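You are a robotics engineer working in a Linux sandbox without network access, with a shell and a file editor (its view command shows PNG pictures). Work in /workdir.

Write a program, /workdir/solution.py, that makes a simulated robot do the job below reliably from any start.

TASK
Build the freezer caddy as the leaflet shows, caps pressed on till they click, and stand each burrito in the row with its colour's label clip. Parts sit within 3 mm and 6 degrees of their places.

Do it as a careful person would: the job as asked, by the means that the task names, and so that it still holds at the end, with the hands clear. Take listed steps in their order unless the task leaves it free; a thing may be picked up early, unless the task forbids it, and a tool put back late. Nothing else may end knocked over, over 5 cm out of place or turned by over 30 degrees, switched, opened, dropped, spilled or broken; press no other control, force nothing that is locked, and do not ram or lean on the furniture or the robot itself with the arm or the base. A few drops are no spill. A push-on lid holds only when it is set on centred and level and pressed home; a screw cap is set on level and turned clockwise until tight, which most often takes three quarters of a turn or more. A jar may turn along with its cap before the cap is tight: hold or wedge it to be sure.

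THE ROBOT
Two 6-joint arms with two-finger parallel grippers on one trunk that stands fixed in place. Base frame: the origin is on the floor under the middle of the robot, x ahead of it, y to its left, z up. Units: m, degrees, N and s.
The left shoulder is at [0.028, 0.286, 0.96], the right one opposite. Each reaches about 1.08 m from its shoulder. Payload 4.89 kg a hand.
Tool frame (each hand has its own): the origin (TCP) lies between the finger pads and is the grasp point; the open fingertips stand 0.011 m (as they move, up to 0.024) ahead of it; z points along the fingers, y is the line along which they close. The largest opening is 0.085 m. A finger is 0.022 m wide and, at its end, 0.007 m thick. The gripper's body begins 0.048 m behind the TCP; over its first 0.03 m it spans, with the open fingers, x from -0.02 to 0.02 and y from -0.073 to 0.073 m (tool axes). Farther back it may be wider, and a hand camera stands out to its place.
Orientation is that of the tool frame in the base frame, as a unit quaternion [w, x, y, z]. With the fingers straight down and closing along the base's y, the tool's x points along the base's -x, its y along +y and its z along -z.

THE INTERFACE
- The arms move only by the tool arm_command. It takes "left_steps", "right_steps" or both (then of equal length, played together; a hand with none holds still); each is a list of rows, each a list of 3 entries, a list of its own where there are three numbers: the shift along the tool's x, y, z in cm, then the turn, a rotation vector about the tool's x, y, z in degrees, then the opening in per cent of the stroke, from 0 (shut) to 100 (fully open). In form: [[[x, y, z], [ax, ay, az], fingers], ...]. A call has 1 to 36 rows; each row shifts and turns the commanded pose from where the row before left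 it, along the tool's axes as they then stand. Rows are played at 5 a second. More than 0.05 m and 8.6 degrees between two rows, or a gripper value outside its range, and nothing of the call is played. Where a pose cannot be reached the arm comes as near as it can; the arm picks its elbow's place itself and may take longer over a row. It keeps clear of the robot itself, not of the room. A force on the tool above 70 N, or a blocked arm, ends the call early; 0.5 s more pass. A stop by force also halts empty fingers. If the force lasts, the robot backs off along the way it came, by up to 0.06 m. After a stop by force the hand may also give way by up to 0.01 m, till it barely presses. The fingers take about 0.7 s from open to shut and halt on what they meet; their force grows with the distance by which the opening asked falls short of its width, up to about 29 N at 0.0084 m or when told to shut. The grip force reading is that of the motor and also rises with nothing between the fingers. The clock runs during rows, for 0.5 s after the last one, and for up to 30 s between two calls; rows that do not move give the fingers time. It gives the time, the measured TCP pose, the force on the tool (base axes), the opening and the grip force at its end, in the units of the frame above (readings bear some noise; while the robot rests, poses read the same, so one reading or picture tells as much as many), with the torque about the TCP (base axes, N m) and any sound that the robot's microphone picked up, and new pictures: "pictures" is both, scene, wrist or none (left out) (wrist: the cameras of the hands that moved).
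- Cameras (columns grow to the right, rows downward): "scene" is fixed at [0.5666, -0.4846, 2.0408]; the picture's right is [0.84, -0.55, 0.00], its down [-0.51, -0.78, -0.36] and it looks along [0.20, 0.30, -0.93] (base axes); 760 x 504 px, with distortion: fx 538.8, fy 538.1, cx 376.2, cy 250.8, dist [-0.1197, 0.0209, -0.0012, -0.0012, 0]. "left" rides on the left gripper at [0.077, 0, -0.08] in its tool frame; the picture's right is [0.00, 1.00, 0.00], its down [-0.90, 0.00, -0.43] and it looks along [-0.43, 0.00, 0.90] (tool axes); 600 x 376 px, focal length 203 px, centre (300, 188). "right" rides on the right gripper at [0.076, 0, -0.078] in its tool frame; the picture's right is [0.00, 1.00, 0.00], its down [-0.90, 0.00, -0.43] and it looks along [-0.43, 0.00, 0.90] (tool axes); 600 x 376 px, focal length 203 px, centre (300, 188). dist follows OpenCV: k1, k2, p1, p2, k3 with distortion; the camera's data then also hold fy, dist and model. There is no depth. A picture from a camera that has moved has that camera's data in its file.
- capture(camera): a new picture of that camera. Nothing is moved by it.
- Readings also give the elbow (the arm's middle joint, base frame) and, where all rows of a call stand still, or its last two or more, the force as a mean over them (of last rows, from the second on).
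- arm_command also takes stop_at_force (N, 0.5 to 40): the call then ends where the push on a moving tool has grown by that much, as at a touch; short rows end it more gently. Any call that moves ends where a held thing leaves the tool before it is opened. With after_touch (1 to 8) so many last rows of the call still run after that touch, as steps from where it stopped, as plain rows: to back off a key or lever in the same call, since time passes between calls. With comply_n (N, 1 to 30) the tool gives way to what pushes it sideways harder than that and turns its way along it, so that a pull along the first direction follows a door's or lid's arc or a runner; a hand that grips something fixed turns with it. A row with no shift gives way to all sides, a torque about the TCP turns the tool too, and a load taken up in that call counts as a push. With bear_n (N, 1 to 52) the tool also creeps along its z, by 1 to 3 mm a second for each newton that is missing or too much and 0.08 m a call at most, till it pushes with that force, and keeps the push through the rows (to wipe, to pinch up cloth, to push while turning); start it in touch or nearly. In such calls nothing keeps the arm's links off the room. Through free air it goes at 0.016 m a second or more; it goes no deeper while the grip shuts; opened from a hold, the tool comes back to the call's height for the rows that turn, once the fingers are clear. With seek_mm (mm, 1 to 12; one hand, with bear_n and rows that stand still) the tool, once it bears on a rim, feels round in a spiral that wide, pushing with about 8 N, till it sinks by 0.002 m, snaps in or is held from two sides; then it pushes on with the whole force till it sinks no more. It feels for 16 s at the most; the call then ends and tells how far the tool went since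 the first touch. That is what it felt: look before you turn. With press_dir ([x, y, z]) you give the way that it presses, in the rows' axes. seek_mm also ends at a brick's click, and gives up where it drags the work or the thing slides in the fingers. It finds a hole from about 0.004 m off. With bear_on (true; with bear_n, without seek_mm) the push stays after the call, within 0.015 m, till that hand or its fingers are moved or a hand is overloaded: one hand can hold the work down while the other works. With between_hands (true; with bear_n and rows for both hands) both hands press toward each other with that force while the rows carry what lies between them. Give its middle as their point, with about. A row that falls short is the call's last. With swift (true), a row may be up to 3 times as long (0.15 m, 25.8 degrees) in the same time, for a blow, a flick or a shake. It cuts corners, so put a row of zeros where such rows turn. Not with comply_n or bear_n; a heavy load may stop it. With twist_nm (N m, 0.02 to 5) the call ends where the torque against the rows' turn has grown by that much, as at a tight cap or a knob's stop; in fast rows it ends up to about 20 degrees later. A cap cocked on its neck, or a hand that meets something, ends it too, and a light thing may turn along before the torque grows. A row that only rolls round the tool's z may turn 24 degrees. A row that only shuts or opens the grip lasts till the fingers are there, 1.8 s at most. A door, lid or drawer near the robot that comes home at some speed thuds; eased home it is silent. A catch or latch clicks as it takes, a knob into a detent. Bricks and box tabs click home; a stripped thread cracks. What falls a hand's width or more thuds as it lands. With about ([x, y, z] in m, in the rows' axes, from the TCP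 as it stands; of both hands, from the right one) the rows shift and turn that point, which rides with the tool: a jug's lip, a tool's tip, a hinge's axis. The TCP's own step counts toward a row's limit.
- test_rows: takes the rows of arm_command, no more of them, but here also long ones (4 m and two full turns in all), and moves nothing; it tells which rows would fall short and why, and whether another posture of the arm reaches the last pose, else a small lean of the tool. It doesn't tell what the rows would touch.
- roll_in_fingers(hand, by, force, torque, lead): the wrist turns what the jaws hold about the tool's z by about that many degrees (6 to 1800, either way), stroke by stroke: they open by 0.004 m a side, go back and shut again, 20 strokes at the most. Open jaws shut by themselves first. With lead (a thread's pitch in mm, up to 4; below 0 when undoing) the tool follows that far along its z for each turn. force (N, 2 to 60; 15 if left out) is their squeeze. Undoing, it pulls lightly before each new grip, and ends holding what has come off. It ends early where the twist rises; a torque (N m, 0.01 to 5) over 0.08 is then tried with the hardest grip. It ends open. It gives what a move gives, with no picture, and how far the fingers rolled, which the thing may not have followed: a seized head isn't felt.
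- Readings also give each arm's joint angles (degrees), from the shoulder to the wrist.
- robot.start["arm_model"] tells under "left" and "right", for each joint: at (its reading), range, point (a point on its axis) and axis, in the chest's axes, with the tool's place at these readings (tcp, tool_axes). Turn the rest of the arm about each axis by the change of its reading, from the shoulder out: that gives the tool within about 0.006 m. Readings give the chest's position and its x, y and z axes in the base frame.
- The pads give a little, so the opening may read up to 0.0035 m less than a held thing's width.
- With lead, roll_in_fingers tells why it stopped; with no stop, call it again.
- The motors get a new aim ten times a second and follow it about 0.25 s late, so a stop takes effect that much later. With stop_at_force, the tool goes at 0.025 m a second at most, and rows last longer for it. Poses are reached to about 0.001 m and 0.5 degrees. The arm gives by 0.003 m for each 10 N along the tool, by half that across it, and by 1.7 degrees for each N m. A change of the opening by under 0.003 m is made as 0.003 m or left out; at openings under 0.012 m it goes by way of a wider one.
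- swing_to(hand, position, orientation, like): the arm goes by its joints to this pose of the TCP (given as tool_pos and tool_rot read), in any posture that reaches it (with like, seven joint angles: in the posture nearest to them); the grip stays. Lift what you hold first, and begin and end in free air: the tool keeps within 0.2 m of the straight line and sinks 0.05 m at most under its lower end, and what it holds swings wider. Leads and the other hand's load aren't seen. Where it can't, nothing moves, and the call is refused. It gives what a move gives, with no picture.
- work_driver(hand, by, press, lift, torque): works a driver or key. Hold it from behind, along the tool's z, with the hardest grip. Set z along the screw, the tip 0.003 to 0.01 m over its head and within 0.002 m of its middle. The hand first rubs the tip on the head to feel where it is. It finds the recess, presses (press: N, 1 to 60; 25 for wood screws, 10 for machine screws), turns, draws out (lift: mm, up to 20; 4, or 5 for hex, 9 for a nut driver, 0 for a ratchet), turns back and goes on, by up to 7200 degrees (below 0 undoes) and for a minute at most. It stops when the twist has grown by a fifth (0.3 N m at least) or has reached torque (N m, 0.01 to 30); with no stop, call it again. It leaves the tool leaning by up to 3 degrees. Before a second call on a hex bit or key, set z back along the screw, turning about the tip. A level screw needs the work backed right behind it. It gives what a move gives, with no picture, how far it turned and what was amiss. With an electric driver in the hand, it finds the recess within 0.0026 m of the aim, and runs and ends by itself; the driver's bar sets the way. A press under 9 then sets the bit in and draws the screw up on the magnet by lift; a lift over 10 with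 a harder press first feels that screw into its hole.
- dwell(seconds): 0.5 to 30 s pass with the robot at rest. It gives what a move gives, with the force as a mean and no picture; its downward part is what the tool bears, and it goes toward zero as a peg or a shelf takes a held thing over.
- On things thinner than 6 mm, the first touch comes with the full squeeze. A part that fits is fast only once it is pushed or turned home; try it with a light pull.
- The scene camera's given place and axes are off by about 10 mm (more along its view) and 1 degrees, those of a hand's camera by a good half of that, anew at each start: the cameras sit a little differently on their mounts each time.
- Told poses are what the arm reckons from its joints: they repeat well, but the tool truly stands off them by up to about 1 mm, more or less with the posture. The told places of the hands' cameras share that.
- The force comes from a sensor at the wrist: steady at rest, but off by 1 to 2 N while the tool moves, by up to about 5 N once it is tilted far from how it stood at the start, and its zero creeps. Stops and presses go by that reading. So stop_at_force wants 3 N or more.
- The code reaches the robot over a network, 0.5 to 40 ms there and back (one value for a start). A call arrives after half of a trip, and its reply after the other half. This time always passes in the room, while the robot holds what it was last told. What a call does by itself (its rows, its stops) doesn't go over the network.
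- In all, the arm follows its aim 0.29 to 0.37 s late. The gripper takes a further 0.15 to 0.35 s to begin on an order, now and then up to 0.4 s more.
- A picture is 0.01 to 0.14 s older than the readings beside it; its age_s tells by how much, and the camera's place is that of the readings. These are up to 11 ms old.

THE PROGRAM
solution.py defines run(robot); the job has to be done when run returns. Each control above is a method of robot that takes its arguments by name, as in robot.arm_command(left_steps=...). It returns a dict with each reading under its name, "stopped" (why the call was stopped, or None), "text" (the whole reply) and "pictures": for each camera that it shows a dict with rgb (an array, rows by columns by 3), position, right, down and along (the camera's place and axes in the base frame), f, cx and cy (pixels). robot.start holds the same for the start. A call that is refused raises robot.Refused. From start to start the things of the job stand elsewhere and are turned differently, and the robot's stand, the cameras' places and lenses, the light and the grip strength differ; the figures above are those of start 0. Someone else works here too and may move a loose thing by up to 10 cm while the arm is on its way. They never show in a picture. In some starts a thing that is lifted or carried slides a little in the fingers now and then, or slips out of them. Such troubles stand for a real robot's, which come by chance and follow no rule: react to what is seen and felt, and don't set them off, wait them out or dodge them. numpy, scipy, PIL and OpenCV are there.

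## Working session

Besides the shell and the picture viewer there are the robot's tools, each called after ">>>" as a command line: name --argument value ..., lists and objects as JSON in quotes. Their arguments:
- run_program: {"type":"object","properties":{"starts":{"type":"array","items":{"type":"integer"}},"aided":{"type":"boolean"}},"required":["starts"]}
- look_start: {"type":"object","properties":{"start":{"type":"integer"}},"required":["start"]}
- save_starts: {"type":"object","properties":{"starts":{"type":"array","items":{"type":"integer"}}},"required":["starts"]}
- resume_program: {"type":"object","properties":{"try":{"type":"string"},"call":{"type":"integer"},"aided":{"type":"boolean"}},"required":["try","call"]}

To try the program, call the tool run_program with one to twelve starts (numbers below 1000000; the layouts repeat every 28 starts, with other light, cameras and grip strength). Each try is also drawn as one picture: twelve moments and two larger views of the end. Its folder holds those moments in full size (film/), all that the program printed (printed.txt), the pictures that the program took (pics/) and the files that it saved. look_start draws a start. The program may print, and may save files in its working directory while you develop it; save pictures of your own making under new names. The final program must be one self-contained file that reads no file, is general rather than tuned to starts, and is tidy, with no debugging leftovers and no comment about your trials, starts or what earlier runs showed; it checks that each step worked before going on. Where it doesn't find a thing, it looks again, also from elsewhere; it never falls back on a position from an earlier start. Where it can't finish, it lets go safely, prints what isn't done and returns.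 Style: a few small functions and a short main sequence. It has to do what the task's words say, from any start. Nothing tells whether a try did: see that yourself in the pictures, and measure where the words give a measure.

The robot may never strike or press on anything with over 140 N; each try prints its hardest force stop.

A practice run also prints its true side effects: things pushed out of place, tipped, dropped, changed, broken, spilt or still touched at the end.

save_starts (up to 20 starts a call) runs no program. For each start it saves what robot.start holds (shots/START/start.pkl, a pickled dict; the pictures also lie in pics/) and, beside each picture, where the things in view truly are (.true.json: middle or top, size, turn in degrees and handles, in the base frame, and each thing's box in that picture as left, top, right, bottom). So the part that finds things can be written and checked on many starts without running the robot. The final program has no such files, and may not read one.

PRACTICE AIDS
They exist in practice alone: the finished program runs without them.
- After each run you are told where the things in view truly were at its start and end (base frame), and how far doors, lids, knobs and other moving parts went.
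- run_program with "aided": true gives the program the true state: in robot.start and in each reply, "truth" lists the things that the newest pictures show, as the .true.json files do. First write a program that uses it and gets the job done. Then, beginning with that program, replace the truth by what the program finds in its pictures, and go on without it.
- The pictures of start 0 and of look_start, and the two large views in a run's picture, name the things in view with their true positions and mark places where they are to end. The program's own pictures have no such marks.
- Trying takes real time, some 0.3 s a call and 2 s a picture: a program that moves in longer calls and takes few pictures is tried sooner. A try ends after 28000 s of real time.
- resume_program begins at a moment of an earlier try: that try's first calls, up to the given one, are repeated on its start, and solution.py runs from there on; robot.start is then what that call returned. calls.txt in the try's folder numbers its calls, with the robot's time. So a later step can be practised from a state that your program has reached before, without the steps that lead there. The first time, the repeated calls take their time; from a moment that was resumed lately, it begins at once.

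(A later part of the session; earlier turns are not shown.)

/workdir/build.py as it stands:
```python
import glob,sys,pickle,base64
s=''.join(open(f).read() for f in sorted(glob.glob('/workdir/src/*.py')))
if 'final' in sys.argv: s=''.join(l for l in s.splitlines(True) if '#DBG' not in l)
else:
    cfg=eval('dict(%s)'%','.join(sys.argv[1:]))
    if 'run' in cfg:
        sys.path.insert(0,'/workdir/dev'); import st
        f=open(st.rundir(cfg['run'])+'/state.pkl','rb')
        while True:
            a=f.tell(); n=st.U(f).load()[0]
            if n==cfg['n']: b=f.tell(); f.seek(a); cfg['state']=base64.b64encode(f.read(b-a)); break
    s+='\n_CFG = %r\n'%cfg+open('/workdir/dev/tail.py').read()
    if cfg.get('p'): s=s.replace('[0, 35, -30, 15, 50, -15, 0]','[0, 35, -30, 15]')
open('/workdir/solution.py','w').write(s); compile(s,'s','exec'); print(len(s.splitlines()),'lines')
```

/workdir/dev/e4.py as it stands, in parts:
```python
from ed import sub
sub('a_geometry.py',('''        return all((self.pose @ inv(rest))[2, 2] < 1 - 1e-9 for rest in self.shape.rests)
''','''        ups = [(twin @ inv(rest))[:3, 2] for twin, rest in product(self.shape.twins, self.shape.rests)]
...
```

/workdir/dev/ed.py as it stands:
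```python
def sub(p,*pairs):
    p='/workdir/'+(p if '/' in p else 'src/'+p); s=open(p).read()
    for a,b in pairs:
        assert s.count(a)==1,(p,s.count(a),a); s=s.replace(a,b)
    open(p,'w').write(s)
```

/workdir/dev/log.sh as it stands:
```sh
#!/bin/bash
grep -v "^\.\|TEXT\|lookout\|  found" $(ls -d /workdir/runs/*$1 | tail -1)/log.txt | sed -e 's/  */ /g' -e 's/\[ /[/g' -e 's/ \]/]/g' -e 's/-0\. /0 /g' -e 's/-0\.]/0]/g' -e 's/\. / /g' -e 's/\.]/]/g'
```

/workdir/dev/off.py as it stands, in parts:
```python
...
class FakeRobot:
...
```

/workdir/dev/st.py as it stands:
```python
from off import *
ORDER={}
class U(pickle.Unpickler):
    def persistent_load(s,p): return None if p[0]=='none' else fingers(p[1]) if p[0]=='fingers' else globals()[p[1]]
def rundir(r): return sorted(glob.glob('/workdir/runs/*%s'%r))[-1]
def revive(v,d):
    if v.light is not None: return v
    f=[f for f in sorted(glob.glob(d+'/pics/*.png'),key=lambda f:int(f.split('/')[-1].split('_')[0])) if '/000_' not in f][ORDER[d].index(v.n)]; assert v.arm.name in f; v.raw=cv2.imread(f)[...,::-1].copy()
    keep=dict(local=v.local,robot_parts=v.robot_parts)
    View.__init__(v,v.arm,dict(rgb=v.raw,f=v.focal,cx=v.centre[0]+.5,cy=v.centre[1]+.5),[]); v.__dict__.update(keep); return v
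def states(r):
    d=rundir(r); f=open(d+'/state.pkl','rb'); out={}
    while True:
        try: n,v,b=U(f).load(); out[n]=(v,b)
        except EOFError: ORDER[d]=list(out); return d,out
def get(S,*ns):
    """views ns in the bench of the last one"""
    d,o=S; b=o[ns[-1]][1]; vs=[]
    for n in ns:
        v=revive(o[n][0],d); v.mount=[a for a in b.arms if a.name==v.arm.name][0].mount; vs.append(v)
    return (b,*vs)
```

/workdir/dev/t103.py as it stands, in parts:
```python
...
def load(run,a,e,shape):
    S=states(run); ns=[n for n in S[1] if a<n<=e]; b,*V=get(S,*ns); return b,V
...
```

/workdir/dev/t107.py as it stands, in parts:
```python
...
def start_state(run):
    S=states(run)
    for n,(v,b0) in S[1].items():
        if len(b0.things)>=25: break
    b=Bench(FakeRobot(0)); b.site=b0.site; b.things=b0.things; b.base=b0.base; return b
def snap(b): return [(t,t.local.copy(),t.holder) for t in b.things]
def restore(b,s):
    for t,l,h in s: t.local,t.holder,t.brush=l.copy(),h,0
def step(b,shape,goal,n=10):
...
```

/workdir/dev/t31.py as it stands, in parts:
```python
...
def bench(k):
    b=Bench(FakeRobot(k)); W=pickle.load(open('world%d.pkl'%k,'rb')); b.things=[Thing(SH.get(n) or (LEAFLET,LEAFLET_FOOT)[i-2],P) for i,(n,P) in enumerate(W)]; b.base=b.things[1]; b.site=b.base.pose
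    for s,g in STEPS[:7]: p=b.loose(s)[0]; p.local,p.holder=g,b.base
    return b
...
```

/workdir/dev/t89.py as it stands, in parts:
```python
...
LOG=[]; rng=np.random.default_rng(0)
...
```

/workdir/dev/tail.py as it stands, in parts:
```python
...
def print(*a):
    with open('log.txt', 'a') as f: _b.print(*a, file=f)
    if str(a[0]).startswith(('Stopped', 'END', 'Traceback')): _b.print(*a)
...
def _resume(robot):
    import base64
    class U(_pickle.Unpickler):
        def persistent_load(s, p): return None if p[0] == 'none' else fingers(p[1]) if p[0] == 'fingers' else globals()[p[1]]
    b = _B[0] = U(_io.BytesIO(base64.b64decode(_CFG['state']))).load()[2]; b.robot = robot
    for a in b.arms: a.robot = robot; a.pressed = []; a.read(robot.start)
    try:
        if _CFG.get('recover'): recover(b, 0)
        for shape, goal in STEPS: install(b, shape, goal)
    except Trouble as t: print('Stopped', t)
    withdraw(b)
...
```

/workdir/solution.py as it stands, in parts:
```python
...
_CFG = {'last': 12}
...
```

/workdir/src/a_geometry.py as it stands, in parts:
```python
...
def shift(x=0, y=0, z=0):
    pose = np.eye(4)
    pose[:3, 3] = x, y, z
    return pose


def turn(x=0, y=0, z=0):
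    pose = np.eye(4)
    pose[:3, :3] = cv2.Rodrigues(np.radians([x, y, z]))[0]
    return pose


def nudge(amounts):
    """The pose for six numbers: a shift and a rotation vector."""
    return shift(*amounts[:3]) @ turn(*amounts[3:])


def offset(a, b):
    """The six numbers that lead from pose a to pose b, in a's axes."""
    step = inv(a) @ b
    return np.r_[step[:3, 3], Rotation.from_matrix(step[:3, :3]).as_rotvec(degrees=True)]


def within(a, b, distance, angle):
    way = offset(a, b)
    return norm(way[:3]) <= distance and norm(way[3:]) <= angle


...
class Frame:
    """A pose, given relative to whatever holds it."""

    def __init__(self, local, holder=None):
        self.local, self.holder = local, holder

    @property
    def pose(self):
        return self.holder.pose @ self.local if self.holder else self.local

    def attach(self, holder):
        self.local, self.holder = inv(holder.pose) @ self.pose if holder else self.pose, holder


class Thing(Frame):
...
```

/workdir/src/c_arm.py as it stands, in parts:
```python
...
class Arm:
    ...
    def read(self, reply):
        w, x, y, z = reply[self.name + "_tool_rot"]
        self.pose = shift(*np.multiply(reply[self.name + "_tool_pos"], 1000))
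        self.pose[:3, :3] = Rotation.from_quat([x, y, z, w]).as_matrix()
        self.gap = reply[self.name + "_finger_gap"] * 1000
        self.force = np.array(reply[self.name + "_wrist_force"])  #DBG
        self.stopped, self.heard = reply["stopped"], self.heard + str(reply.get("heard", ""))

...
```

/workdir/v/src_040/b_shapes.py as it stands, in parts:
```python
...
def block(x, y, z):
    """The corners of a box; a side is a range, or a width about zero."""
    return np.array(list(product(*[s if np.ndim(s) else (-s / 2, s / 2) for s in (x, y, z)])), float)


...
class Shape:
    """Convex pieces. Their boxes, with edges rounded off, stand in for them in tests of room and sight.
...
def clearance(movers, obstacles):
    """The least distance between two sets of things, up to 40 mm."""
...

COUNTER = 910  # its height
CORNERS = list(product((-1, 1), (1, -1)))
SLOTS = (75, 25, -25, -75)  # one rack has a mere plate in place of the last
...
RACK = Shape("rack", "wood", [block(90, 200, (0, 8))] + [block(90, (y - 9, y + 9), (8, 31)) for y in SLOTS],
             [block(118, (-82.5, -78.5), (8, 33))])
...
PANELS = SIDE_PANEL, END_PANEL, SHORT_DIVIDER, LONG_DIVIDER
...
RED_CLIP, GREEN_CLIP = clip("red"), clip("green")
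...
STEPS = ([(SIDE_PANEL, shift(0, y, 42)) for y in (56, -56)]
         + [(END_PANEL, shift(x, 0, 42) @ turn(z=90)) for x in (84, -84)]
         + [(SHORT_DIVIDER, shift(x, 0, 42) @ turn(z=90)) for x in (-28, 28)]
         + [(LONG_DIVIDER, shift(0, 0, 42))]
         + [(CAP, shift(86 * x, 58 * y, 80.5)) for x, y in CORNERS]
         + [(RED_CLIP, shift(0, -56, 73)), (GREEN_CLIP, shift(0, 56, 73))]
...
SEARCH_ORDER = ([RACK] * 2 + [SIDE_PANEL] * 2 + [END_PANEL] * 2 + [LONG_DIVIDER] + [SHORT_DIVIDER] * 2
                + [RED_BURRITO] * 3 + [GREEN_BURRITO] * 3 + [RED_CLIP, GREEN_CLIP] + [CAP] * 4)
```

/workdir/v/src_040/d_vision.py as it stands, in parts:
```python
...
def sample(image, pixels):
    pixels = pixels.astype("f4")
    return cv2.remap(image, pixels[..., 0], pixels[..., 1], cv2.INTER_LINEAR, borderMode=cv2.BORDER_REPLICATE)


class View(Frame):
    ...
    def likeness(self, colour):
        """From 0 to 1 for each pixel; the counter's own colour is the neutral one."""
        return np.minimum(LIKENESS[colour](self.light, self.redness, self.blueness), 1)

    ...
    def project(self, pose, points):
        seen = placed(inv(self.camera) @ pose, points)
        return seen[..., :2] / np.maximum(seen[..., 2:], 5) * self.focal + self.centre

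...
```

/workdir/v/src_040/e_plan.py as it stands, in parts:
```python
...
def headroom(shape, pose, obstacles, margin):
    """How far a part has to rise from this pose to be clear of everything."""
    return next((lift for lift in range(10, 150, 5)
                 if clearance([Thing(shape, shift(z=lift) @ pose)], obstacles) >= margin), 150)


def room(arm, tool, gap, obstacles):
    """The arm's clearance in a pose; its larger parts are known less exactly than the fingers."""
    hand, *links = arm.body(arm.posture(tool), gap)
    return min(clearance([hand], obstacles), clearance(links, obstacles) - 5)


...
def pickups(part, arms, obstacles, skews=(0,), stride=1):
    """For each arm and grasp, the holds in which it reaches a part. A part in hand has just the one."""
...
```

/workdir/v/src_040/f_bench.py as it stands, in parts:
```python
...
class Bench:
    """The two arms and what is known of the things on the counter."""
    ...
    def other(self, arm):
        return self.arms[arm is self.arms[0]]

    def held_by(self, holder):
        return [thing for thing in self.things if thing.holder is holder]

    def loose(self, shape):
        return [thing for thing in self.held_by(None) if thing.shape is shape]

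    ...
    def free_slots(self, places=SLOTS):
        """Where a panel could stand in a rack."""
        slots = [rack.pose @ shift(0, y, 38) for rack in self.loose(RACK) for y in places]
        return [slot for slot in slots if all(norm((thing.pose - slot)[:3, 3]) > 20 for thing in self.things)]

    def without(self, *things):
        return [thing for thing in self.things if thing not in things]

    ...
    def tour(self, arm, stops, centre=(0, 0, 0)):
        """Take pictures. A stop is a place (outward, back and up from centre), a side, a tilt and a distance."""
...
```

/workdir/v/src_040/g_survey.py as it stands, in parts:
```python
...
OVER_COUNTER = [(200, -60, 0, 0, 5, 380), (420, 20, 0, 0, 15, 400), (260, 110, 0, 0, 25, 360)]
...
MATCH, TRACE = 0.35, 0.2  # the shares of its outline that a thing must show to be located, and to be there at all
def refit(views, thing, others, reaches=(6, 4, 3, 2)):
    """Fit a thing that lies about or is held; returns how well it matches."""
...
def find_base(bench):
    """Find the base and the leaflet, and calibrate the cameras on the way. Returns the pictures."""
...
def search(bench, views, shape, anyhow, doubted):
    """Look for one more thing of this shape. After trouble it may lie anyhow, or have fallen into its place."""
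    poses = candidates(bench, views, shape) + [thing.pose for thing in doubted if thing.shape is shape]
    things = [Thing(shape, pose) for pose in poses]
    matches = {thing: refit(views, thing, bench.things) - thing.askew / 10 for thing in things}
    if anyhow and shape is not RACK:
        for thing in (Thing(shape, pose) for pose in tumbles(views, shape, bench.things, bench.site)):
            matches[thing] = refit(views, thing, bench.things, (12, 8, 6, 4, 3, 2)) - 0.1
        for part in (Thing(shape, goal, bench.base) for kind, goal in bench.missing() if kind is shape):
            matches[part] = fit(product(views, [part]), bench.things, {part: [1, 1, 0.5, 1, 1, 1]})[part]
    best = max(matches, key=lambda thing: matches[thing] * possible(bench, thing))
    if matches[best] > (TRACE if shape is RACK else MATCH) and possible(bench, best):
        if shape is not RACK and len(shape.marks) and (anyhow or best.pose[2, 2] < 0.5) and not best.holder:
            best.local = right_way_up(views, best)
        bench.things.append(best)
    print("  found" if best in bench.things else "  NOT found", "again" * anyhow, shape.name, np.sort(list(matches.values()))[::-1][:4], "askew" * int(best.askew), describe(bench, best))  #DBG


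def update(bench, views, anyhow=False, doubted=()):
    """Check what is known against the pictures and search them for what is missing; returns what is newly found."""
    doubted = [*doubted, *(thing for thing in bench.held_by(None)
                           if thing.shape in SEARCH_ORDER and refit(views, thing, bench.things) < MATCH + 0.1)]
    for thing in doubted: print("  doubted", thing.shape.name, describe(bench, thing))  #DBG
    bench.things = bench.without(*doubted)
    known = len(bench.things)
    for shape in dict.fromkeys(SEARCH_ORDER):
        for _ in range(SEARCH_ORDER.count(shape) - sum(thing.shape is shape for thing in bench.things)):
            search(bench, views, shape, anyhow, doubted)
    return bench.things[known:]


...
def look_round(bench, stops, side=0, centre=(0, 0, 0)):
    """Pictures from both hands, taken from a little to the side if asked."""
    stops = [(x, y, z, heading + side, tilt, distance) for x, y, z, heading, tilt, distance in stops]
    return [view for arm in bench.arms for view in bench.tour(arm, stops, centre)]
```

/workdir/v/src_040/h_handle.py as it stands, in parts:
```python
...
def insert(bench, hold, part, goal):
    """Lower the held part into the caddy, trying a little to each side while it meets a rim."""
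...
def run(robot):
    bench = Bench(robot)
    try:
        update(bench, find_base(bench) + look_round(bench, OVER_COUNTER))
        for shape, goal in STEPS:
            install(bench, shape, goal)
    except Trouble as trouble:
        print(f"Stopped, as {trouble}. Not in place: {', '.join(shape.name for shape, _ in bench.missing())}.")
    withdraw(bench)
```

>>> run_program --starts '[169]'

```text
start 169: the program ran to its end; ended at 890 s after 352 calls; force stops 0; side effects: none; picture: runs/042_start169/film.png
truly, at the start (base frame, m): caddy base middle [0.81, -0.026, 0.951], turned -72.0 degrees; side panel middle [0.723, 0.182, 0.948], turned -72.0 degrees; end panel middle [0.627, 0.152, 0.948], turned -72.0 degrees; short divider middle [0.813, -0.261, 0.948], turned -72.0 degrees; side panel middle [0.77, 0.198, 0.948], turned -72.0 degrees; end panel middle [0.675, 0.167, 0.948], turned -72.0 degrees; short divider middle [0.86, -0.246, 0.948], turned -72.0 degrees; long divider middle [0.908, -0.231, 0.948], turned -72.0 degrees; label clip middle [0.709, -0.204, 0.927], turned 148.0 degrees; frozen burrito middle [0.576, 0.314, 0.931], turned 18.0 degrees; frozen burrito middle [0.646, 0.336, 0.931], turned 19.0 degrees; frozen burrito middle [0.823, 0.411, 0.931], turned 13.0 degrees; label clip middle [1.03, -0.355, 0.927], turned -157.0 degrees; frozen burrito middle [0.815, -0.439, 0.931], turned 13.0 degrees; frozen burrito middle [0.887, -0.416, 0.931], turned -161.0 degrees; frozen burrito middle [0.96, -0.393, 0.931], turned -158.0 degrees
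truly, at the end (base frame, m): caddy base middle [0.811, -0.026, 0.951], turned -73.0 degrees; side panel middle [0.864, -0.009, 0.952], turned -73.0 degrees; end panel middle [0.835, -0.106, 0.952], turned -163.0 degrees; short divider middle [0.802, 0.001, 0.952], turned 17.0 degrees; side panel middle [0.757, -0.042, 0.952], turned -73.0 degrees; end panel middle [0.786, 0.055, 0.952], turned 17.0 degrees; short divider middle [0.819, -0.052, 0.952], turned 17.0 degrees; long divider middle [0.81, -0.025, 0.952], turned 107.0 degrees; label clip middle [0.757, -0.042, 0.983], turned -73.0 degrees; frozen burrito middle [0.576, 0.314, 0.931], turned 18.0 degrees; frozen burrito middle [0.646, 0.336, 0.931], turned 19.0 degrees; frozen burrito middle [0.823, 0.411, 0.931], turned 13.0 degrees; label clip middle [0.864, -0.011, 0.983], turned 107.0 degrees; frozen burrito middle [0.815, -0.439, 0.931], turned 13.0 degrees; frozen burrito middle [0.887, -0.416, 0.931], turned -161.0 degrees; frozen burrito middle [0.96, -0.393, 0.931], turned -158.0 degrees
END calls 352 time 890.2 cpu 96 MB 524 longest 28
```

```bash
cd /workdir && dev/log.sh 042_start169 | tail -24 | cut -c1-200; sed -n 315,326p runs/041_start169/calls.txt | xargs; python - <<'EOF'
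import glob,json
fs=sorted([f for f in glob.glob('/workdir/runs/041_start169/pics/*.json')],key=lambda f:int(f.split('/')[-1].split('_')[0]))
print(len(fs),[f.split('/')[-1] for f in fs[95:135]]); print(open(fs[120]).read()[:600])
EOF
```

```text
 gripped 9.6 [0 -0.1 -0.4 -0.2 0.3 0] [1.2 0.2 0.1]
 (reconsidered) False 0.79 0.69
 inspect @286 0.8 0.83 [0.2 -0.6 -0.1 0 0 0.4] [-0.6 0.1 -4.8 0 0 -0.1] 
 lowered (0, 0.0) False [0 0.4 0.5 0.2 -0.2 0] [1 0.1 -0.6] 9.6
 inspect @293 0.85 0.8 [-0.1 0.5 -0.1 0 0 -0.1] [0.7 0.9 -0.5 0.5 -0.1 -0.2] 
MOVE green clip @294 t740 (378 115 17 up+z yaw 95) to @294 t740 (520 -80 17 up+z yaw 30) [R c11 t30 r0 e42 s26 o22 g(-8 23)] [R c11 t30 r0 e76 s-26 o22 g(-8 23)] [R c89 t20 r0 e60 s70 o54 g(-0 27)] [R
 before grasp 0.79 [4.7 -0.4 0 0 0 0.9]
 before grasp 0.95 [-5.8 -0.1 0 0 0 -0.9]
 before grasp 0.9 [1 -0.1 0 0 0 -0.4]
 gripped 9.6 [-0.1 -0.1 -1 -0.5 -0.3 0] [-0.1 -1.2 0]
 left at 0.86 [4 0.9 0 0 0 -0.4] 
MOVE green clip @312 t785 (523 -77 17 up+z yaw 30) to @312 t785 (80 -120 17 up+z yaw 60) [R c1 t0 r0 e42 s-25 o22 g(-0 25)] [R c1 t0 r0 e76 s-26 o22 g(-0 25)] [L c10 t30 r0 e71 s19 o22 g(-8 23)] [L c1
 before grasp 0.76 [-0.3 -0.1 0 0 0 0.5]
 before grasp 0.94 [0.1 0.1 0 0 0 0.5]
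 gripped 9.6 [0.5 -0.3 0.1 0.3 0 0] [1.2 0.2 -0.1]
 left at 0.8 [0.9 0.3 0 0 0 -0.5] 
green clip @326 t822 (80 -119 17 up+z yaw 60) [L c10 t30 r0 e71 s18 o22 g(-8 23)] [L c17 t30 r0 e46 s-57 o22 g(-8 23)]
 before grasp 0.95 [1.4 -1.2 0 0 0 0.5]
 before grasp 0.89 [-1.4 -0.3 0 0 0 -1.1]
 gripped 9.6 [-0.2 0.4 -0.2 -0.1 0.2 0] [-0.1 -0.3 0.7]
 inspect @340 0.78 0.88 [2 0.4 -0.7 0 0 -0.2] [-0.6 0 -1.2 0 0 0] 
 lowered (0, 0.0) True [-0.2 -0.6 0.4 -0.3 -0.3 0] [0.6 -0.4 1.6] 9.6
 inspect @348 0.82 0.61 [0.3 -0.3 -0.3 0 0 -0.1] [0 -0.5 -0.8 -0.4 0 -0.5] 
END calls 352 time 890.2 cpu 96 MB 524 longest 28
315 806.0 s arm_command 316 807.0 s arm_command 317 808.1 s arm_command 318 809.5 s arm_command 319 810.5 s arm_command 320 814.9 s arm_command 321 816.5 s arm_command 322 823.2 s arm_command 323 831.1 s arm_command 324 835.5 s arm_command 325 835.6 s capture 326 839.6 s arm_command
200 ['358_right.json', '370_left.json', '372_left.json', '374_left.json', '377_left.json', '379_left.json', '381_left.json', '383_left.json', '388_right.json', '390_right.json', '392_right.json', '395_right.json', '397_right.json', '399_right.json', '402_right.json', '408_left.json', '410_left.json', '412_left.json', '416_right.json', '418_right.json', '420_right.json', '425_left.json', '427_left.json', '429_left.json', '432_left.json', '434_left.json', '436_left.json', '438_left.json', '443_right.json', '445_right.json', '447_right.json', '449_right.json', '451_right.json', '453_right.json', '455_right.json', '461_left.json', '463_left.json', '465_left.json', '467_left.json', '469_left.json']
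{"position": [0.6105, 0.1756, 1.2796], "right": [0.3099, 0.9507, -0.0045], "down": [0.8194, -0.2646, 0.5085], "along": [0.4823, -0.1614, -0.861], "f": 203.3, "cx": 300.0, "cy": 188.0, "age_s": 0.101}
```

```bash
cd /workdir/v && cat > ../dev/t108.py <<'EOF'
from t107 import *
S=states('042_start169'); b0=S[1][[n for n in S[1] if n<=312][-1]][1]
b=Bench(FakeRobot(0)); b.site=b0.site; b.things=b0.things; b.base=b0.base
clip=b.loose(GREEN_CLIP)[0]; rack=max(b.loose(RACK),key=lambda r:(inv(b.site)@r.pose)[0,3])
for flip in (0,180):
  clip.local=shift(786,-291,923)@turn(z=-68+flip)@turn(x=90); obs=b.without(clip); s=snap(b)
  print('in rack',offset(rack.pose,clip.pose).round(1),d(b,rack.pose),'clear',clearance([clip],[rack]), 'headroom', headroom(clip.shape,clip.pose,obs,5))
  for grasp,holds in pickups(clip,b.arms,obs):
    for h in holds:
        poses = [(h.tool @ nudge(offset(h.tool, h.away) * i / 3), h.grasp.opening) for i in range(4)]+[(shift(z=lift) @ h.tool, h.grasp.width) for lift in np.linspace(0, (h.above - h.tool)[2, 3], 3)]
        rs=[room(h.arm,t,g,obs) for t,g in poses]; T=inv(b.site)@h.tool
        worst=min(obs,key=lambda o:min(room(h.arm,t,g,[o]) for t,g in poses))
        print('   %s h%.0f t%.0f r%.1f/%d %s'%(h.arm.name[0],np.degrees(np.arctan2(T[1,2],T[0,2])),np.degrees(np.arccos(-T[2,2])),min(rs),np.argmin(rs),worst.shape.name[:4]))
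  print(step(b,GREEN_CLIP,STEPS[12][1]),LOG); restore(b,s)
EOF
OMP_NUM_THREADS=1 python ../dev/t108.py
python - <<'EOF'
import cv2,glob,json,numpy as np
d='/workdir/runs/041_start169/pics/'
fs=sorted([f for f in glob.glob(d+'*.json')],key=lambda f:int(f.split('/')[-1].split('_')[0])); ims=[]
for f in fs[96:116]:
    c=json.load(open(f)); v=np.array([.786,-.291,.923])-c['position']; z=v@c['along']; x,y=int(300+c['f']*(v@c['right'])/z),int(188+c['f']*(v@c['down'])/z)
    if z<.3 and 0<x<600 and 0<y<376:
        im=cv2.copyMakeBorder(cv2.imread(f[:-4]+'png'),60,60,60,60,0)[y:y+120,x:x+120]; ims.append(cv2.resize(im,None,fx=3,fy=3,interpolation=cv2.INTER_CUBIC))
ims=ims[-8:]; ims+=[ims[0]*0]*(-len(ims)%4); cv2.imwrite('/workdir/v/clip169.png',np.vstack([np.hstack(ims[i:i+4]) for i in range(0,len(ims),4)]))
EOF
```

```text
in rack [ 21.7 -59.2  13.   90.    3.1   3.1] (225 -39 0 y1) clear -9.8 headroom 30
   r h95 t55 r-11.9/0 rack
   r h95 t45 r-11.2/0 rack
   r h95 t35 r-11.7/0 rack
   r h-141 t0 r-6.3/0 rack
   r h95 t55 r-21.6/0 coun
   r h95 t45 r-11.2/0 rack
   r h95 t35 r-11.7/0 rack
   r h122 t0 r-6.3/0 rack
False ['b2', 'b4', 'the green clip is out of reach']
in rack [  21.7  -59.2   13.     4.4 -125.2 -125.2] (225 -39 0 y1) clear -9.399005274966417 headroom 30
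   r h39 t0 r-6.3/0 rack
   r h95 t45 r-11.5/4 rack
   r h-58 t0 r-6.3/0 rack
   r h95 t45 r-11.5/4 rack
False ['b2', 'b4', 'the green clip is out of reach']
```

View /workdir/v/clip169.png

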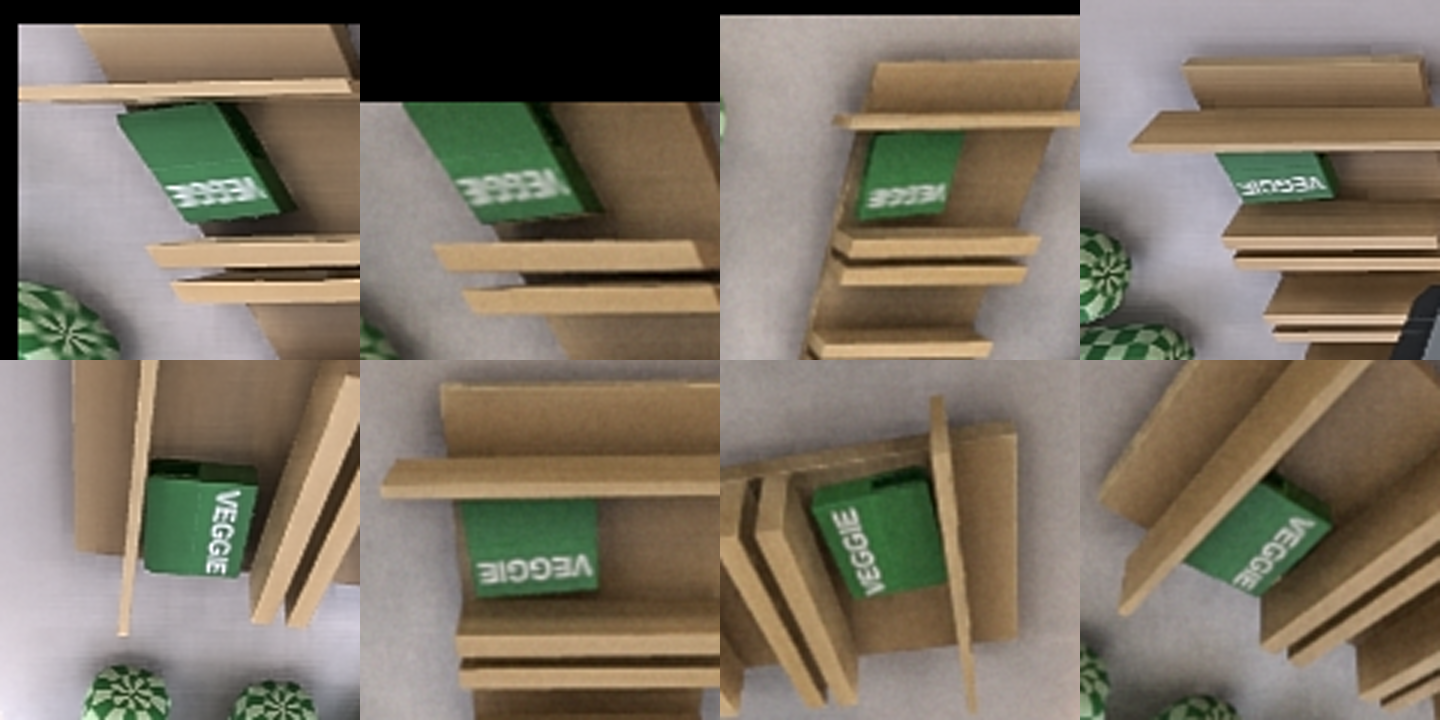

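```bash
cd /workdir/v && grep -n "RACK" ../src/*.py | cut -c1-170; cat > ../dev/t109.py <<'EOF'
from st import *
EARS=np.array([(s*x,-80.5,z) for s in (1,-1) for x in (51,55) for z in (16,22,28)],float)
def ear(views,pose):
    out=[]
    for v in views:
        px=v.project(pose,EARS)
        if (abs(px-v.size/2)<v.size/2).all(): out.append(sample(v.likeness('wood'),px[None])[0])
    return np.array(out)
for run in sys.argv[1:]:
    S=states(run); n0=[n for n in S[1] if len(S[1][n][1].things)>=24][0]; ns=[n for n in S[1] if n<n0]
    b,*V=get(S,*ns,n0); V=V[:-1]; txt=run
    for r in sorted([t for t in b.things if t.shape.name=='rack'],key=lambda r:(inv(b.site)@r.pose)[0,3]):
        e=ear(V,r.pose); txt+='  | n%d mean %.2f yaw %.0f'%(len(e),e.mean(),offset(b.site,r.pose)[5])
    # and with empty racks, from whatever views there are later on
    late=[n for n in S[1] if n>250][:24]; b2,*V2=get(S,*late)
    for r in sorted([t for t in b2.things if t.shape.name=='rack'],key=lambda r:(inv(b.site)@r.pose)[0,3]):
        e=ear(V2,r.pose); txt+='  || n%d mean %.2f'%(len(e),e.mean())
    print(txt,flush=True)
EOF
export OMP_NUM_THREADS=1; R=$(ls -d ../runs/03[479]_* ../runs/040_* | sed 's/.*runs\///'); A=$(echo $R | tr ' ' '\n' | awk 'NR%2==0' | xargs); B=$(echo $R | tr ' ' '\n' | awk 'NR%2==1' | xargs); timeout 500 python ../dev/t109.py $A > mc_a.txt 2>&1 & timeout 500 python ../dev/t109.py $B > mc_b.txt 2>&1; wait; cat mc_a.txt mc_b.txt | cut -c1-160
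```

```text
../src/b_shapes.py:186:RACK = Shape("rack", "wood", [block(90, 200, (0, 8))] + [block(90, (y - 9, y + 9), (8, 31)) for y in SLOTS],
../src/b_shapes.py:188:RACK_LOAD = Shape("whatever stands in a rack", "wood", [block(184, (y - 3, y + 3), (8, 68)) for y in SLOTS])
../src/b_shapes.py:212:SEARCH_ORDER = ([RACK] * 2 + [SIDE_PANEL] * 2 + [END_PANEL] * 2 + [LONG_DIVIDER] + [SHORT_DIVIDER] * 2
../src/f_bench.py:41:        slots = [rack.pose @ shift(0, y, 38) for rack in self.loose(RACK) for y in places]
../src/g_survey.py:17:    others = others + [Thing(RACK_LOAD, STILL, thing)] * (thing.shape is RACK)
../src/g_survey.py:70:    if shape is RACK:
../src/g_survey.py:74:    return poses + [shift(z=8) @ pose for pose in poses if clearance([Thing(shape, pose)], bench.loose(RACK)) < 6]
../src/g_survey.py:79:    solid = [other for other in bench.things if RACK not in (thing.shape, other.shape)]
../src/g_survey.py:89:    if anyhow and shape is not RACK:
../src/g_survey.py:95:    if matches[best] > (TRACE if shape is RACK else MATCH) and possible(bench, best):
../src/g_survey.py:96:        if shape is not RACK and len(shape.marks) and (anyhow or best.pose[2, 2] < 0.5) and not best.holder:
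../src/h_handle.py:178:        others = [thing for thing in obstacles if thing.shape is not RACK]
../src/h_handle.py:202:    racks = [rack for rack in bench.loose(RACK) if clearance([Thing(part.shape, hold.pose)], [rack]) < 5]
034_start122  | n6 mean 0.55 yaw -1  | n7 mean 0.81 yaw -2  || n7 mean 0.69  || n12 mean 0.64
034_start124  | n8 mean 0.33 yaw -0  | n7 mean 0.74 yaw -0  || n5 mean 0.98  || n14 mean 0.51
037_start134  | n6 mean 0.46 yaw 1  | n8 mean 0.70 yaw 1  || n8 mean 0.71  || n8 mean 0.71
037_start136  | n5 mean 0.41 yaw -3  | n8 mean 0.81 yaw -3  || n6 mean 0.91  || n14 mean 0.65
037_start138  | n6 mean 0.43 yaw -1  | n8 mean 0.68 yaw -1  || n6 mean 0.58  || n15 mean 0.67
039_start145  | n7 mean 0.27 yaw 1  | n7 mean 0.68 yaw 0  || n10 mean 0.59  || n9 mean 0.61
039_start147  | n6 mean 0.49 yaw 1  | n8 mean 0.76 yaw 0  || n3 mean 0.96  || n16 mean 0.60
040_start155  | n5 mean 0.45 yaw -0  | n7 mean 0.80 yaw -0  || n6 mean 0.70  || n12 mean 0.76
040_start157  | n6 mean 0.39 yaw 1  | n8 mean 0.80 yaw 1  || n8 mean 0.90  || n12 mean 0.85
040_start159  | n8 mean 0.34 yaw 0  | n8 mean 0.75 yaw 0  || n6 mean 0.89  || n13 mean 0.55
034_start121  | n9 mean 0.33 yaw -0  | n8 mean 0.77 yaw 8  || n4 mean 0.80  || n18 mean 0.55
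034_start123  | n8 mean 0.30 yaw 2  | n8 mean 0.79 yaw 2  || n7 mean 0.72  || n15 mean 0.44
034_start125  | n6 mean 0.40 yaw 1  | n7 mean 0.82 yaw 0  || n10 mean 0.59  || n8 mean 0.76
037_start135  | n7 mean 0.44 yaw -2  | n8 mean 0.72 yaw -2  || n7 mean 0.79  || n11 mean 0.44
037_start137  | n8 mean 0.28 yaw 1  | n8 mean 0.82 yaw 0  || n4 mean 0.89  || n15 mean 0.59
039_start139  | n5 mean 0.42 yaw 1  | n8 mean 0.75 yaw 1  || n5 mean 0.51  || n12 mean 0.82
039_start146  | n6 mean 0.45 yaw -0  | n7 mean 0.78 yaw -0  || n2 mean 0.98  || n18 mean 0.62
039_start154  | n6 mean 0.50 yaw 1  | n8 mean 0.80 yaw 1  || n8 mean 0.91  || n15 mean 0.65
040_start156  | n8 mean 0.33 yaw -0  | n7 mean 0.75 yaw -0  || n5 mean 0.55  || n14 mean 0.68
040_start158  | n9 mean 0.44 yaw -3  | n8 mean 0.81 yaw -4  || n1 mean 0.93  || n15 mean 0.58
```

```bash
cd /workdir && python - <<'EOF'
import sys
sys.path.insert(0,'/workdir/dev')
from ed import sub
sub('a_geometry.py',('''    @property
    def askew(self):
''','''    def is_a(self, shape):
        return self.shape.name == shape.name

    @property
    def askew(self):
'''))
sub('b_shapes.py',('''COUNTER = 910  # its height
''','''def rack(slots):
    ribs = [block(90, (y - 9, y + 9), (8, 31)) for y in slots]
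    return Shape("rack", "wood", [block(90, 200, (0, 8)), *ribs], [block(118, (-82.5, -78.5), (8, 33))])


COUNTER = 910  # its height
'''),('''RACK = Shape("rack", "wood", [block(90, 200, (0, 8))] + [block(90, (y - 9, y + 9), (8, 31)) for y in SLOTS],
             [block(118, (-82.5, -78.5), (8, 33))])
''','''RACK, RACK_WITH_PLATE = rack(SLOTS), rack(SLOTS[:-1])
'''))
sub('f_bench.py',('''if thing.shape is shape]''','''if thing.is_a(shape)]'''))
sub('g_survey.py',('''* (thing.shape is RACK)''','''* thing.is_a(RACK)'''),
('''if RACK not in (thing.shape, other.shape)]''','''if not thing.is_a(RACK) and not other.is_a(RACK)]'''),
('''for thing in doubted if thing.shape is shape]''','''for thing in doubted if thing.is_a(shape)]'''),
('''    doubted = [*doubted, *(thing for thing in bench.held_by(None)
                           if thing.shape in SEARCH_ORDER and refit(views, thing, bench.things) < MATCH + 0.1)]
''','''    movable = [thing for thing in bench.held_by(None) if any(map(thing.is_a, SEARCH_ORDER))]
    doubted = [*doubted, *(thing for thing in movable if refit(views, thing, bench.things) < MATCH + 0.1)]
'''),
('''sum(thing.shape is shape for thing in bench.things)''','''sum(thing.is_a(shape) for thing in bench.things)'''),
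('''    return [view for arm in bench.arms for view in bench.tour(arm, stops, centre)]
''','''    return [view for arm in bench.arms for view in bench.tour(arm, stops, centre)]


def survey(bench):
    """Find all things at the outset. A rack with no panel in its last place has a plate there."""
    update(bench, find_base(bench) + look_round(bench, OVER_COUNTER))
    for holder, place in product(bench.loose(RACK), bench.free_slots(SLOTS[-1:])):
        if within(holder.pose @ shift(0, SLOTS[-1], 38), place, 1, 1):
            holder.shape = RACK_WITH_PLATE
'''))
sub('h_handle.py',('''if thing.shape is not RACK]''','''if not thing.is_a(RACK)]'''),
('''        update(bench, find_base(bench) + look_round(bench, OVER_COUNTER))
''','''        survey(bench)
'''))
EOF
grep -n "rack\b" src/*.py | grep -v '"""\|#\|"rack"\|raise' | cut -c1-170; sed -n 36,45p src/f_bench.py
```

```text
src/b_shapes.py:180:def rack(slots):
src/b_shapes.py:191:RACK, RACK_WITH_PLATE = rack(SLOTS), rack(SLOTS[:-1])
src/b_shapes.py:192:RACK_LOAD = Shape("whatever stands in a rack", "wood", [block(184, (y - 3, y + 3), (8, 68)) for y in SLOTS])
src/c_arm.py:100:    def skim(self, track, goal, free):
src/c_arm.py:103:        run = np.r_[0, np.cumsum(norm(np.diff(track, axis=0), axis=1) + 0.01)]
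src/c_arm.py:107:            pose[:3, 3] = *(np.interp(share * run[-1], run, line) for line in np.transpose(track)), 0
src/f_bench.py:41:        slots = [rack.pose @ shift(0, y, 38) for rack in self.loose(RACK) for y in places]
src/f_bench.py:70:            for track in self.tracks(arm.pose[:2, 3], goal[:2, 3], self.held_by(arm)[0].shape):
src/f_bench.py:71:                yield from arm.skim(track, goal, free)
src/f_bench.py:79:        def cost(track):
src/f_bench.py:80:            points = np.vstack([np.linspace(a, b, int(norm(b - a) / 5) + 1) for a, b in zip(track, track[1:])])
src/h_handle.py:202:    racks = [rack for rack in bench.loose(RACK) if clearance([Thing(part.shape, hold.pose)], [rack]) < 5]
src/h_handle.py:203:    for rack in racks:
src/h_handle.py:204:        before = rack.pose
src/h_handle.py:205:        if refit([bench.look(arm)], rack, bench.things) < MATCH:
src/h_handle.py:206:            rack.local = before
src/h_handle.py:208:        hold = carried(hold, rack.pose @ inv(before))
    def missing(self):
        return [(shape, goal) for shape, goal in STEPS if not self.filled(goal)]

    def free_slots(self, places=SLOTS):
        """Where a panel could stand in a rack."""
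        slots = [rack.pose @ shift(0, y, 38) for rack in self.loose(RACK) for y in places]
        return [slot for slot in slots if all(norm((thing.pose - slot)[:3, 3]) > 20 for thing in self.things)]

    def without(self, *things):
        return [thing for thing in self.things if thing not in things]
```

```bash
cd /workdir && python - <<'EOF'
import sys
sys.path.insert(0,'/workdir/dev')
from ed import sub
sub('b_shapes.py',('def rack(slots):','def rack_with(slots):'),('rack(SLOTS), rack(SLOTS[:-1])','rack_with(SLOTS), rack_with(SLOTS[:-1])'))
sub('g_survey.py',('''    for holder, place in product(bench.loose(RACK), bench.free_slots(SLOTS[-1:])):
        if within(holder.pose @ shift(0, SLOTS[-1], 38), place, 1, 1):
            holder.shape = RACK_WITH_PLATE
''','''    for rack in bench.loose(RACK):
        last = rack.pose @ shift(0, SLOTS[-1], 38)
        if not any(within(last, thing.pose, 30, 180) for thing in bench.things if thing.shape in PANELS):
            rack.shape = RACK_WITH_PLATE
'''))
sub('dev/tail.py',("    try:\n        if _CFG.get('recover')","    max(b.loose(RACK), key=lambda r: (inv(b.site) @ r.pose)[0, 3]).shape = RACK_WITH_PLATE\n    try:\n        if _CFG.get('recover')"))
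EOF
python build.py && cd v && sed -i 's/^for flip/rack.shape=RACK_WITH_PLATE\nfor flip/' ../dev/t108.py && OMP_NUM_THREADS=1 python ../dev/t108.py | grep -v "^   "
cat > ../dev/t110.py <<'EOF'
# clips and caps resting on the floor of a rack
from t107 import *
rng=np.random.default_rng(int(sys.argv[1]))
for run in sys.argv[2:]:
    b=start_state(run); racks=sorted(b.loose(RACK),key=lambda r:(inv(b.site)@r.pose)[0,3]); racks[1].shape=RACK_WITH_PLATE
    for i,(shape,goal) in enumerate(STEPS[:13]):
        if i in (10,11,12):
          s=snap(b); p=b.loose(shape)[0]
          for k in range(6):
            for _ in range(3000):
                P=racks[1].pose@shift(rng.uniform(-42,42),rng.uniform(-98,98),8)@turn(z=rng.uniform(0,360))@shape.rests[rng.integers(len(shape.rests))]
                if clearance([Thing(shape,shift(z=1)@P)],b.without(p)[1:])>0: break
            p.local=P; t0=time.time(); ok=step(b,shape,goal)
            print(run,shape.name,offset(racks[1].pose,P)[:3].round(),'yaw %.0f'%offset(racks[1].pose,shift(*P[:3,3])@turn(z=np.degrees(np.arctan2(P[1,0],P[0,0]))))[5],'OK' if ok else 'FAIL','%.0fs'%(time.time()-t0),*[l[:24] for l in LOG],flush=True); restore(b,s)
        p=b.loose(shape)[0]; p.local,p.holder=goal,b.base
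EOF
export OMP_NUM_THREADS=1; timeout 500 python ../dev/t110.py 1 042_start169 040_start156 > mc_a.txt 2>&1 & timeout 500 python ../dev/t110.py 2 039_start154 040_start157 > mc_b.txt 2>&1; wait;  cat mc_a.txt mc_b.txt | wc -l; cat mc_a.txt mc_b.txt | grep -E "drag|FAIL|Error|b[24]" | cut -c1-170
```

```text
1788 lines
in rack [ 21.7 -59.2  13.   90.    3.1   3.1] (225 -39 0 y1) clear 0.20000000000000018 headroom 30
True ['move green clip(120 -120 5 y-180)', 'b0', 'move green clip(120 -120 17 y90)', 'b0', 'direct']
in rack [  21.7  -59.2   13.     4.4 -125.2 -125.2] (225 -39 0 y1) clear 0.20000000000000018 headroom 30
True ['move green clip(120 -120 5 y-90)', 'b0', 'move green clip(120 -120 17 y60)', 'b0', 'direct']
56
042_start169 cap [-25. -47.  20.] yaw -90 OK 33s drag cap r3/3(141 -87 20 b0 move cap(80 -120 12 y108 b0 direct
042_start169 cap [-18.  -3.  16.] yaw -7 OK 111s drag cap r3/3(148 -82 16 b0 pass to l b0 direct
042_start169 cap [  8. -47.  20.] yaw -58 FAIL 2s b2 b4 the cap is out of reach
042_start169 cap [ 1. 50. 20.] yaw 53 FAIL 0s b2 b4 the cap is out of reach
042_start169 cap [-19. -97.  20.] yaw -128 OK 32s drag cap r2/2(239 -157 2 b0 move cap(80 -120 12 y108 b0 direct
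042_start169 red clip [ 38. -68.  25.] yaw -176 OK 3s drag red clip r1/1(265 - b0 move red clip(80 -120 17 b0 direct
042_start169 red clip [-8. -3. 25.] yaw 170 OK 2s drag red clip r3/3(156 - b0 direct
042_start169 green clip [-24. -64.  25.] yaw 26 OK 5s drag green clip r2/2(163 b0 move green clip(80 -120  b0 direct
040_start156 cap [-16. -57.  16.] yaw 176 OK 67s drag cap r3/3(150 -128 1 b0 pass to l b0 direct
040_start156 cap [28. 45. 20.] yaw -173 OK 44s b2 b4 move cap(320 -80 12 y108 b4 direct
040_start156 cap [-27. -51.  20.] yaw -107 OK 59s move green clip(80 -120  b0 drag cap r3/3(145 -84 20 b0 move cap(120 -120 12 y-7 b0 direct
040_start156 red clip [-7. 48. 25.] yaw -168 OK 4s drag red clip r2/2(181 - b0 move red clip(40 -120 17 b0 direct
040_start156 red clip [  4. -62.  25.] yaw 33 OK 5s drag red clip r3/3(172 - b0 move red clip(40 -120 17 b0 direct
040_start156 green clip [ 32. -67.  25.] yaw 7 OK 7s drag green clip r1/1(259 b0 move green clip(120 -120 b0 move green clip(120 -120 b0 direct
039_start154 cap [ -9. -61.  16.] yaw 125 OK 89s move green clip(40 -120  b0 drag cap r4/4(134 -122 1 b0 pass to r b0 direct
039_start154 cap [-8.  3. 20.] yaw -146 FAIL 0s b2 b4 the cap is out of reach
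039_start154 cap [28. -0. 20.] yaw -111 OK 1s drag cap r3/3(307 -61 20 b0 direct
039_start154 cap [  2. -56.  20.] yaw 36 OK 56s b2 b4 move cap(80 -120 12 y-10 b4 direct
039_start154 cap [ 8. 52. 20.] yaw 147 FAIL 0s b2 b4 the cap is out of reach
039_start154 red clip [ 8. 96. 25.] yaw -13 OK 3s drag red clip r1/1(227 7 b0 move red clip(80 -120 17 b0 direct
039_start154 red clip [-20.  46.  25.] yaw 21 OK 4s drag red clip r1/1(182 1 b0 move red clip(80 -120 17 b0 direct
039_start154 red clip [  2. -48.  25.] yaw 158 OK 5s drag red clip r2/2(183 - b0 move red clip(80 -120 17 b0 direct
040_start157 cap [ 16. -51.  16.] yaw -148 OK 138s drag cap r3/3(308 -111 1 b0 pass to l b0 direct
040_start157 cap [ 13. -58.  16.] yaw -23 OK 119s drag cap r3/3(305 -117 1 b0 pass to l b0 direct
```

```bash
cd /workdir && python - <<'EOF'
import sys; sys.path.insert(0,'/workdir/dev')
import st
print([n for n in st.states('042_start169')[1] if 305<n<330])
EOF
python build.py "run='042_start169'" n=314 recover=1 last=12
```

```text
[312, 314, 316, 326]
1788 lines
```

>>> resume_program --try "041_start169" --call 322

```text
start 169: the program ran to its end; ended at 1818 s after 268 calls; force stops 0; side effects: none; picture: runs/043_start169/film.png
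truly, at the start (base frame, m): caddy base middle [0.81, -0.026, 0.951], turned -72.0 degrees; side panel middle [0.723, 0.182, 0.948], turned -72.0 degrees; end panel middle [0.627, 0.152, 0.948], turned -72.0 degrees; short divider middle [0.813, -0.261, 0.948], turned -72.0 degrees; side panel middle [0.77, 0.198, 0.948], turned -72.0 degrees; end panel middle [0.675, 0.167, 0.948], turned -72.0 degrees; short divider middle [0.86, -0.246, 0.948], turned -72.0 degrees; long divider middle [0.908, -0.231, 0.948], turned -72.0 degrees; label clip middle [0.709, -0.204, 0.927], turned 148.0 degrees; frozen burrito middle [0.576, 0.314, 0.931], turned 18.0 degrees; frozen burrito middle [0.646, 0.336, 0.931], turned 19.0 degrees; frozen burrito middle [0.823, 0.411, 0.931], turned 13.0 degrees; label clip middle [1.03, -0.355, 0.927], turned -157.0 degrees; frozen burrito middle [0.815, -0.439, 0.931], turned 13.0 degrees; frozen burrito middle [0.887, -0.416, 0.931], turned -161.0 degrees; frozen burrito middle [0.96, -0.393, 0.931], turned -158.0 degrees
truly, at the end (base frame, m): caddy base middle [0.809, -0.027, 0.951], turned -73.0 degrees; side panel middle [0.863, -0.01, 0.952], turned -73.0 degrees; end panel middle [0.833, -0.107, 0.952], turned -163.0 degrees; short divider middle [0.801, 0.0, 0.952], turned 17.0 degrees; side panel middle [0.755, -0.043, 0.952], turned -73.0 degrees; end panel middle [0.784, 0.054, 0.952], turned 17.0 degrees; short divider middle [0.817, -0.054, 0.952], turned 17.0 degrees; long divider middle [0.809, -0.027, 0.952], turned 107.0 degrees; label clip middle [0.755, -0.044, 0.983], turned -73.0 degrees; frozen burrito middle [0.576, 0.314, 0.931], turned 18.0 degrees; frozen burrito middle [0.646, 0.336, 0.931], turned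 19.0 degrees; frozen burrito middle [0.823, 0.411, 0.931], turned 13.0 degrees; label clip middle [0.863, -0.012, 0.983], turned -73.0 degrees; frozen burrito middle [0.815, -0.439, 0.931], turned 13.0 degrees; frozen burrito middle [0.887, -0.416, 0.931], turned -161.0 degrees; frozen burrito middle [0.96, -0.393, 0.931], turned -158.0 degrees
END calls 582 time 1817.7 cpu 205 MB 425 longest 31
```

```bash
cd /workdir && dev/log.sh 043_start169 | grep -v "doubted\|caddy 0" | cut -c1-190
```

```text
MOVE green clip @364 t1017 (247 -98 14 up+y yaw -173) to @364 t1017 (120 -120 5 up-y yaw -90) [R c87 t5 r5 e71 s26 o54 g(-0 -0)] [R c96 t0 r-0 e77 s-82 o54 g(-0 -0)] [R c108 t45 r-0 e76 s-60
 before grasp 1.0 [0.5 0.5 0 0 -0.2 -1.2]
 before grasp 1.0 [-0.3 -1 -0.4 -0.7 -0.2 -2.8]
 STOPPED stopped in row 1 (right hand): the held thing left the tool; the commanded pose is now the measured one call 374
TROUBLE something slipped out of the right hand @376
MOVE green clip @410 t1169 (223 -98 13 up+y yaw -172) to @410 t1169 (120 -120 5 up-y yaw -90) [R c84 t3 r3 e69 s24 o54 g(-0 -0)] [R c95 t0 r-0 e77 s-82 o54 g(-0 -0)] [R c108 t45 r-0 e76 s-60
 before grasp 1.0 [0.6 2.1 -0.5 -1.4 -0.9 -0.4]
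 before grasp 0.96 [-0.5 -1.6 -0.5 -0.7 0.2 -1.4]
 gripped 0.0 [-0.5 -0.6 -1.4 0.1 -0.1 0.2] [1.7 -0.2 1.3]
TROUBLE the green clip was not grasped @420
MOVE green clip @471 t1409 (193 -98 14 up-y yaw 5) to @471 t1409 (120 -120 5 up-y yaw -180) [R c105 t1 r1 e72 s-162 o54 g(0 0)] [R c80 t0 r0 e77 s8 o54 g(0 0)] [L c111 t45 r-0 e57 s-128 o54 
 before grasp 1.0 [-0.2 -0.8 -2.2 1.6 -0.8 0]
 before grasp 1.0 [-0.1 1 0.5 -2.7 0.4 0.1]
 STOPPED stopped in row 1 (right hand): the held thing left the tool; the commanded pose is now the measured one call 477
TROUBLE something slipped out of the right hand @479
MOVE green clip @531 t1661 (220 -92 13 up+y yaw -175) to @531 t1661 (120 -120 5 up-y yaw -150) [R c81 t0 r-0 e70 s21 o54 g(-0 -0)] [R c93 t0 r-0 e77 s-142 o54 g(-0 -0)] [R c121 t45 r-0 e112 
 before grasp 0.93 [0.2 0 -1 0 -0.7 0]
 before grasp 0.99 [0.3 0 -0.7 0 2.3 0]
 gripped 40.4 [1.2 0.6 0 -0.1 0.1 0] [0.9 -0.2 0.2]
 left at 1.0 [0.5 0 0.2 0 -0.8 0] 
MOVE green clip @546 t1715 (120 -120 5 up-y yaw -149) to @546 t1715 (120 -120 17 up+z yaw 90) [R c111 t45 r0 e112 s41 o54 g(0 18)] [R c101 t45 r0 e75 s-59 o54 g(0 18)] [L c12 t30 r0 e48 s53 
 before grasp 1.0 [0 0 0.2 0 0.8 0]
 before grasp 0.97 [-0.3 0 -2.6 0 -0.1 0]
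 gripped 40.0 [-0.3 -0.3 -0.4 0.1 -0.3 0.1] [0.5 -2.8 -1.3]
 left at 0.99 [-0.2 0.7 0 0 0 0.6] 
green clip @558 t1750 (119 -120 17 up+z yaw 91) [L c12 t30 r0 e47 s54 o22 g(-8 23)] [L c17 t30 r0 e46 s-57 o22 g(-8 23)]
 before grasp 0.9 [-1.1 -1.4 0 0 0 -0.4]
 before grasp 0.96 [-0.8 -0.5 0 0 0 -0.8]
 gripped 9.6 [-0.2 0 -0.5 0.3 0 0] [-0.7 0 0.5]
 inspect @570 0.8 0.88 [0.4 1 -1 0 0 -0.1] [-0.2 0 -1.4 0 0 0] 
 lowered (0, 0.0) True [-0.1 0.2 0.3 0.1 -0.2 0.1] [0.4 0.2 1] 9.6
 inspect @578 0.82 0.54 [0.6 0.1 -0.2 0 0 -0.2] [0.1 -0.3 -0.8 0 -0.1 -0.1] 
END calls 582 time 1817.7 cpu 205 MB 425 longest 31
```

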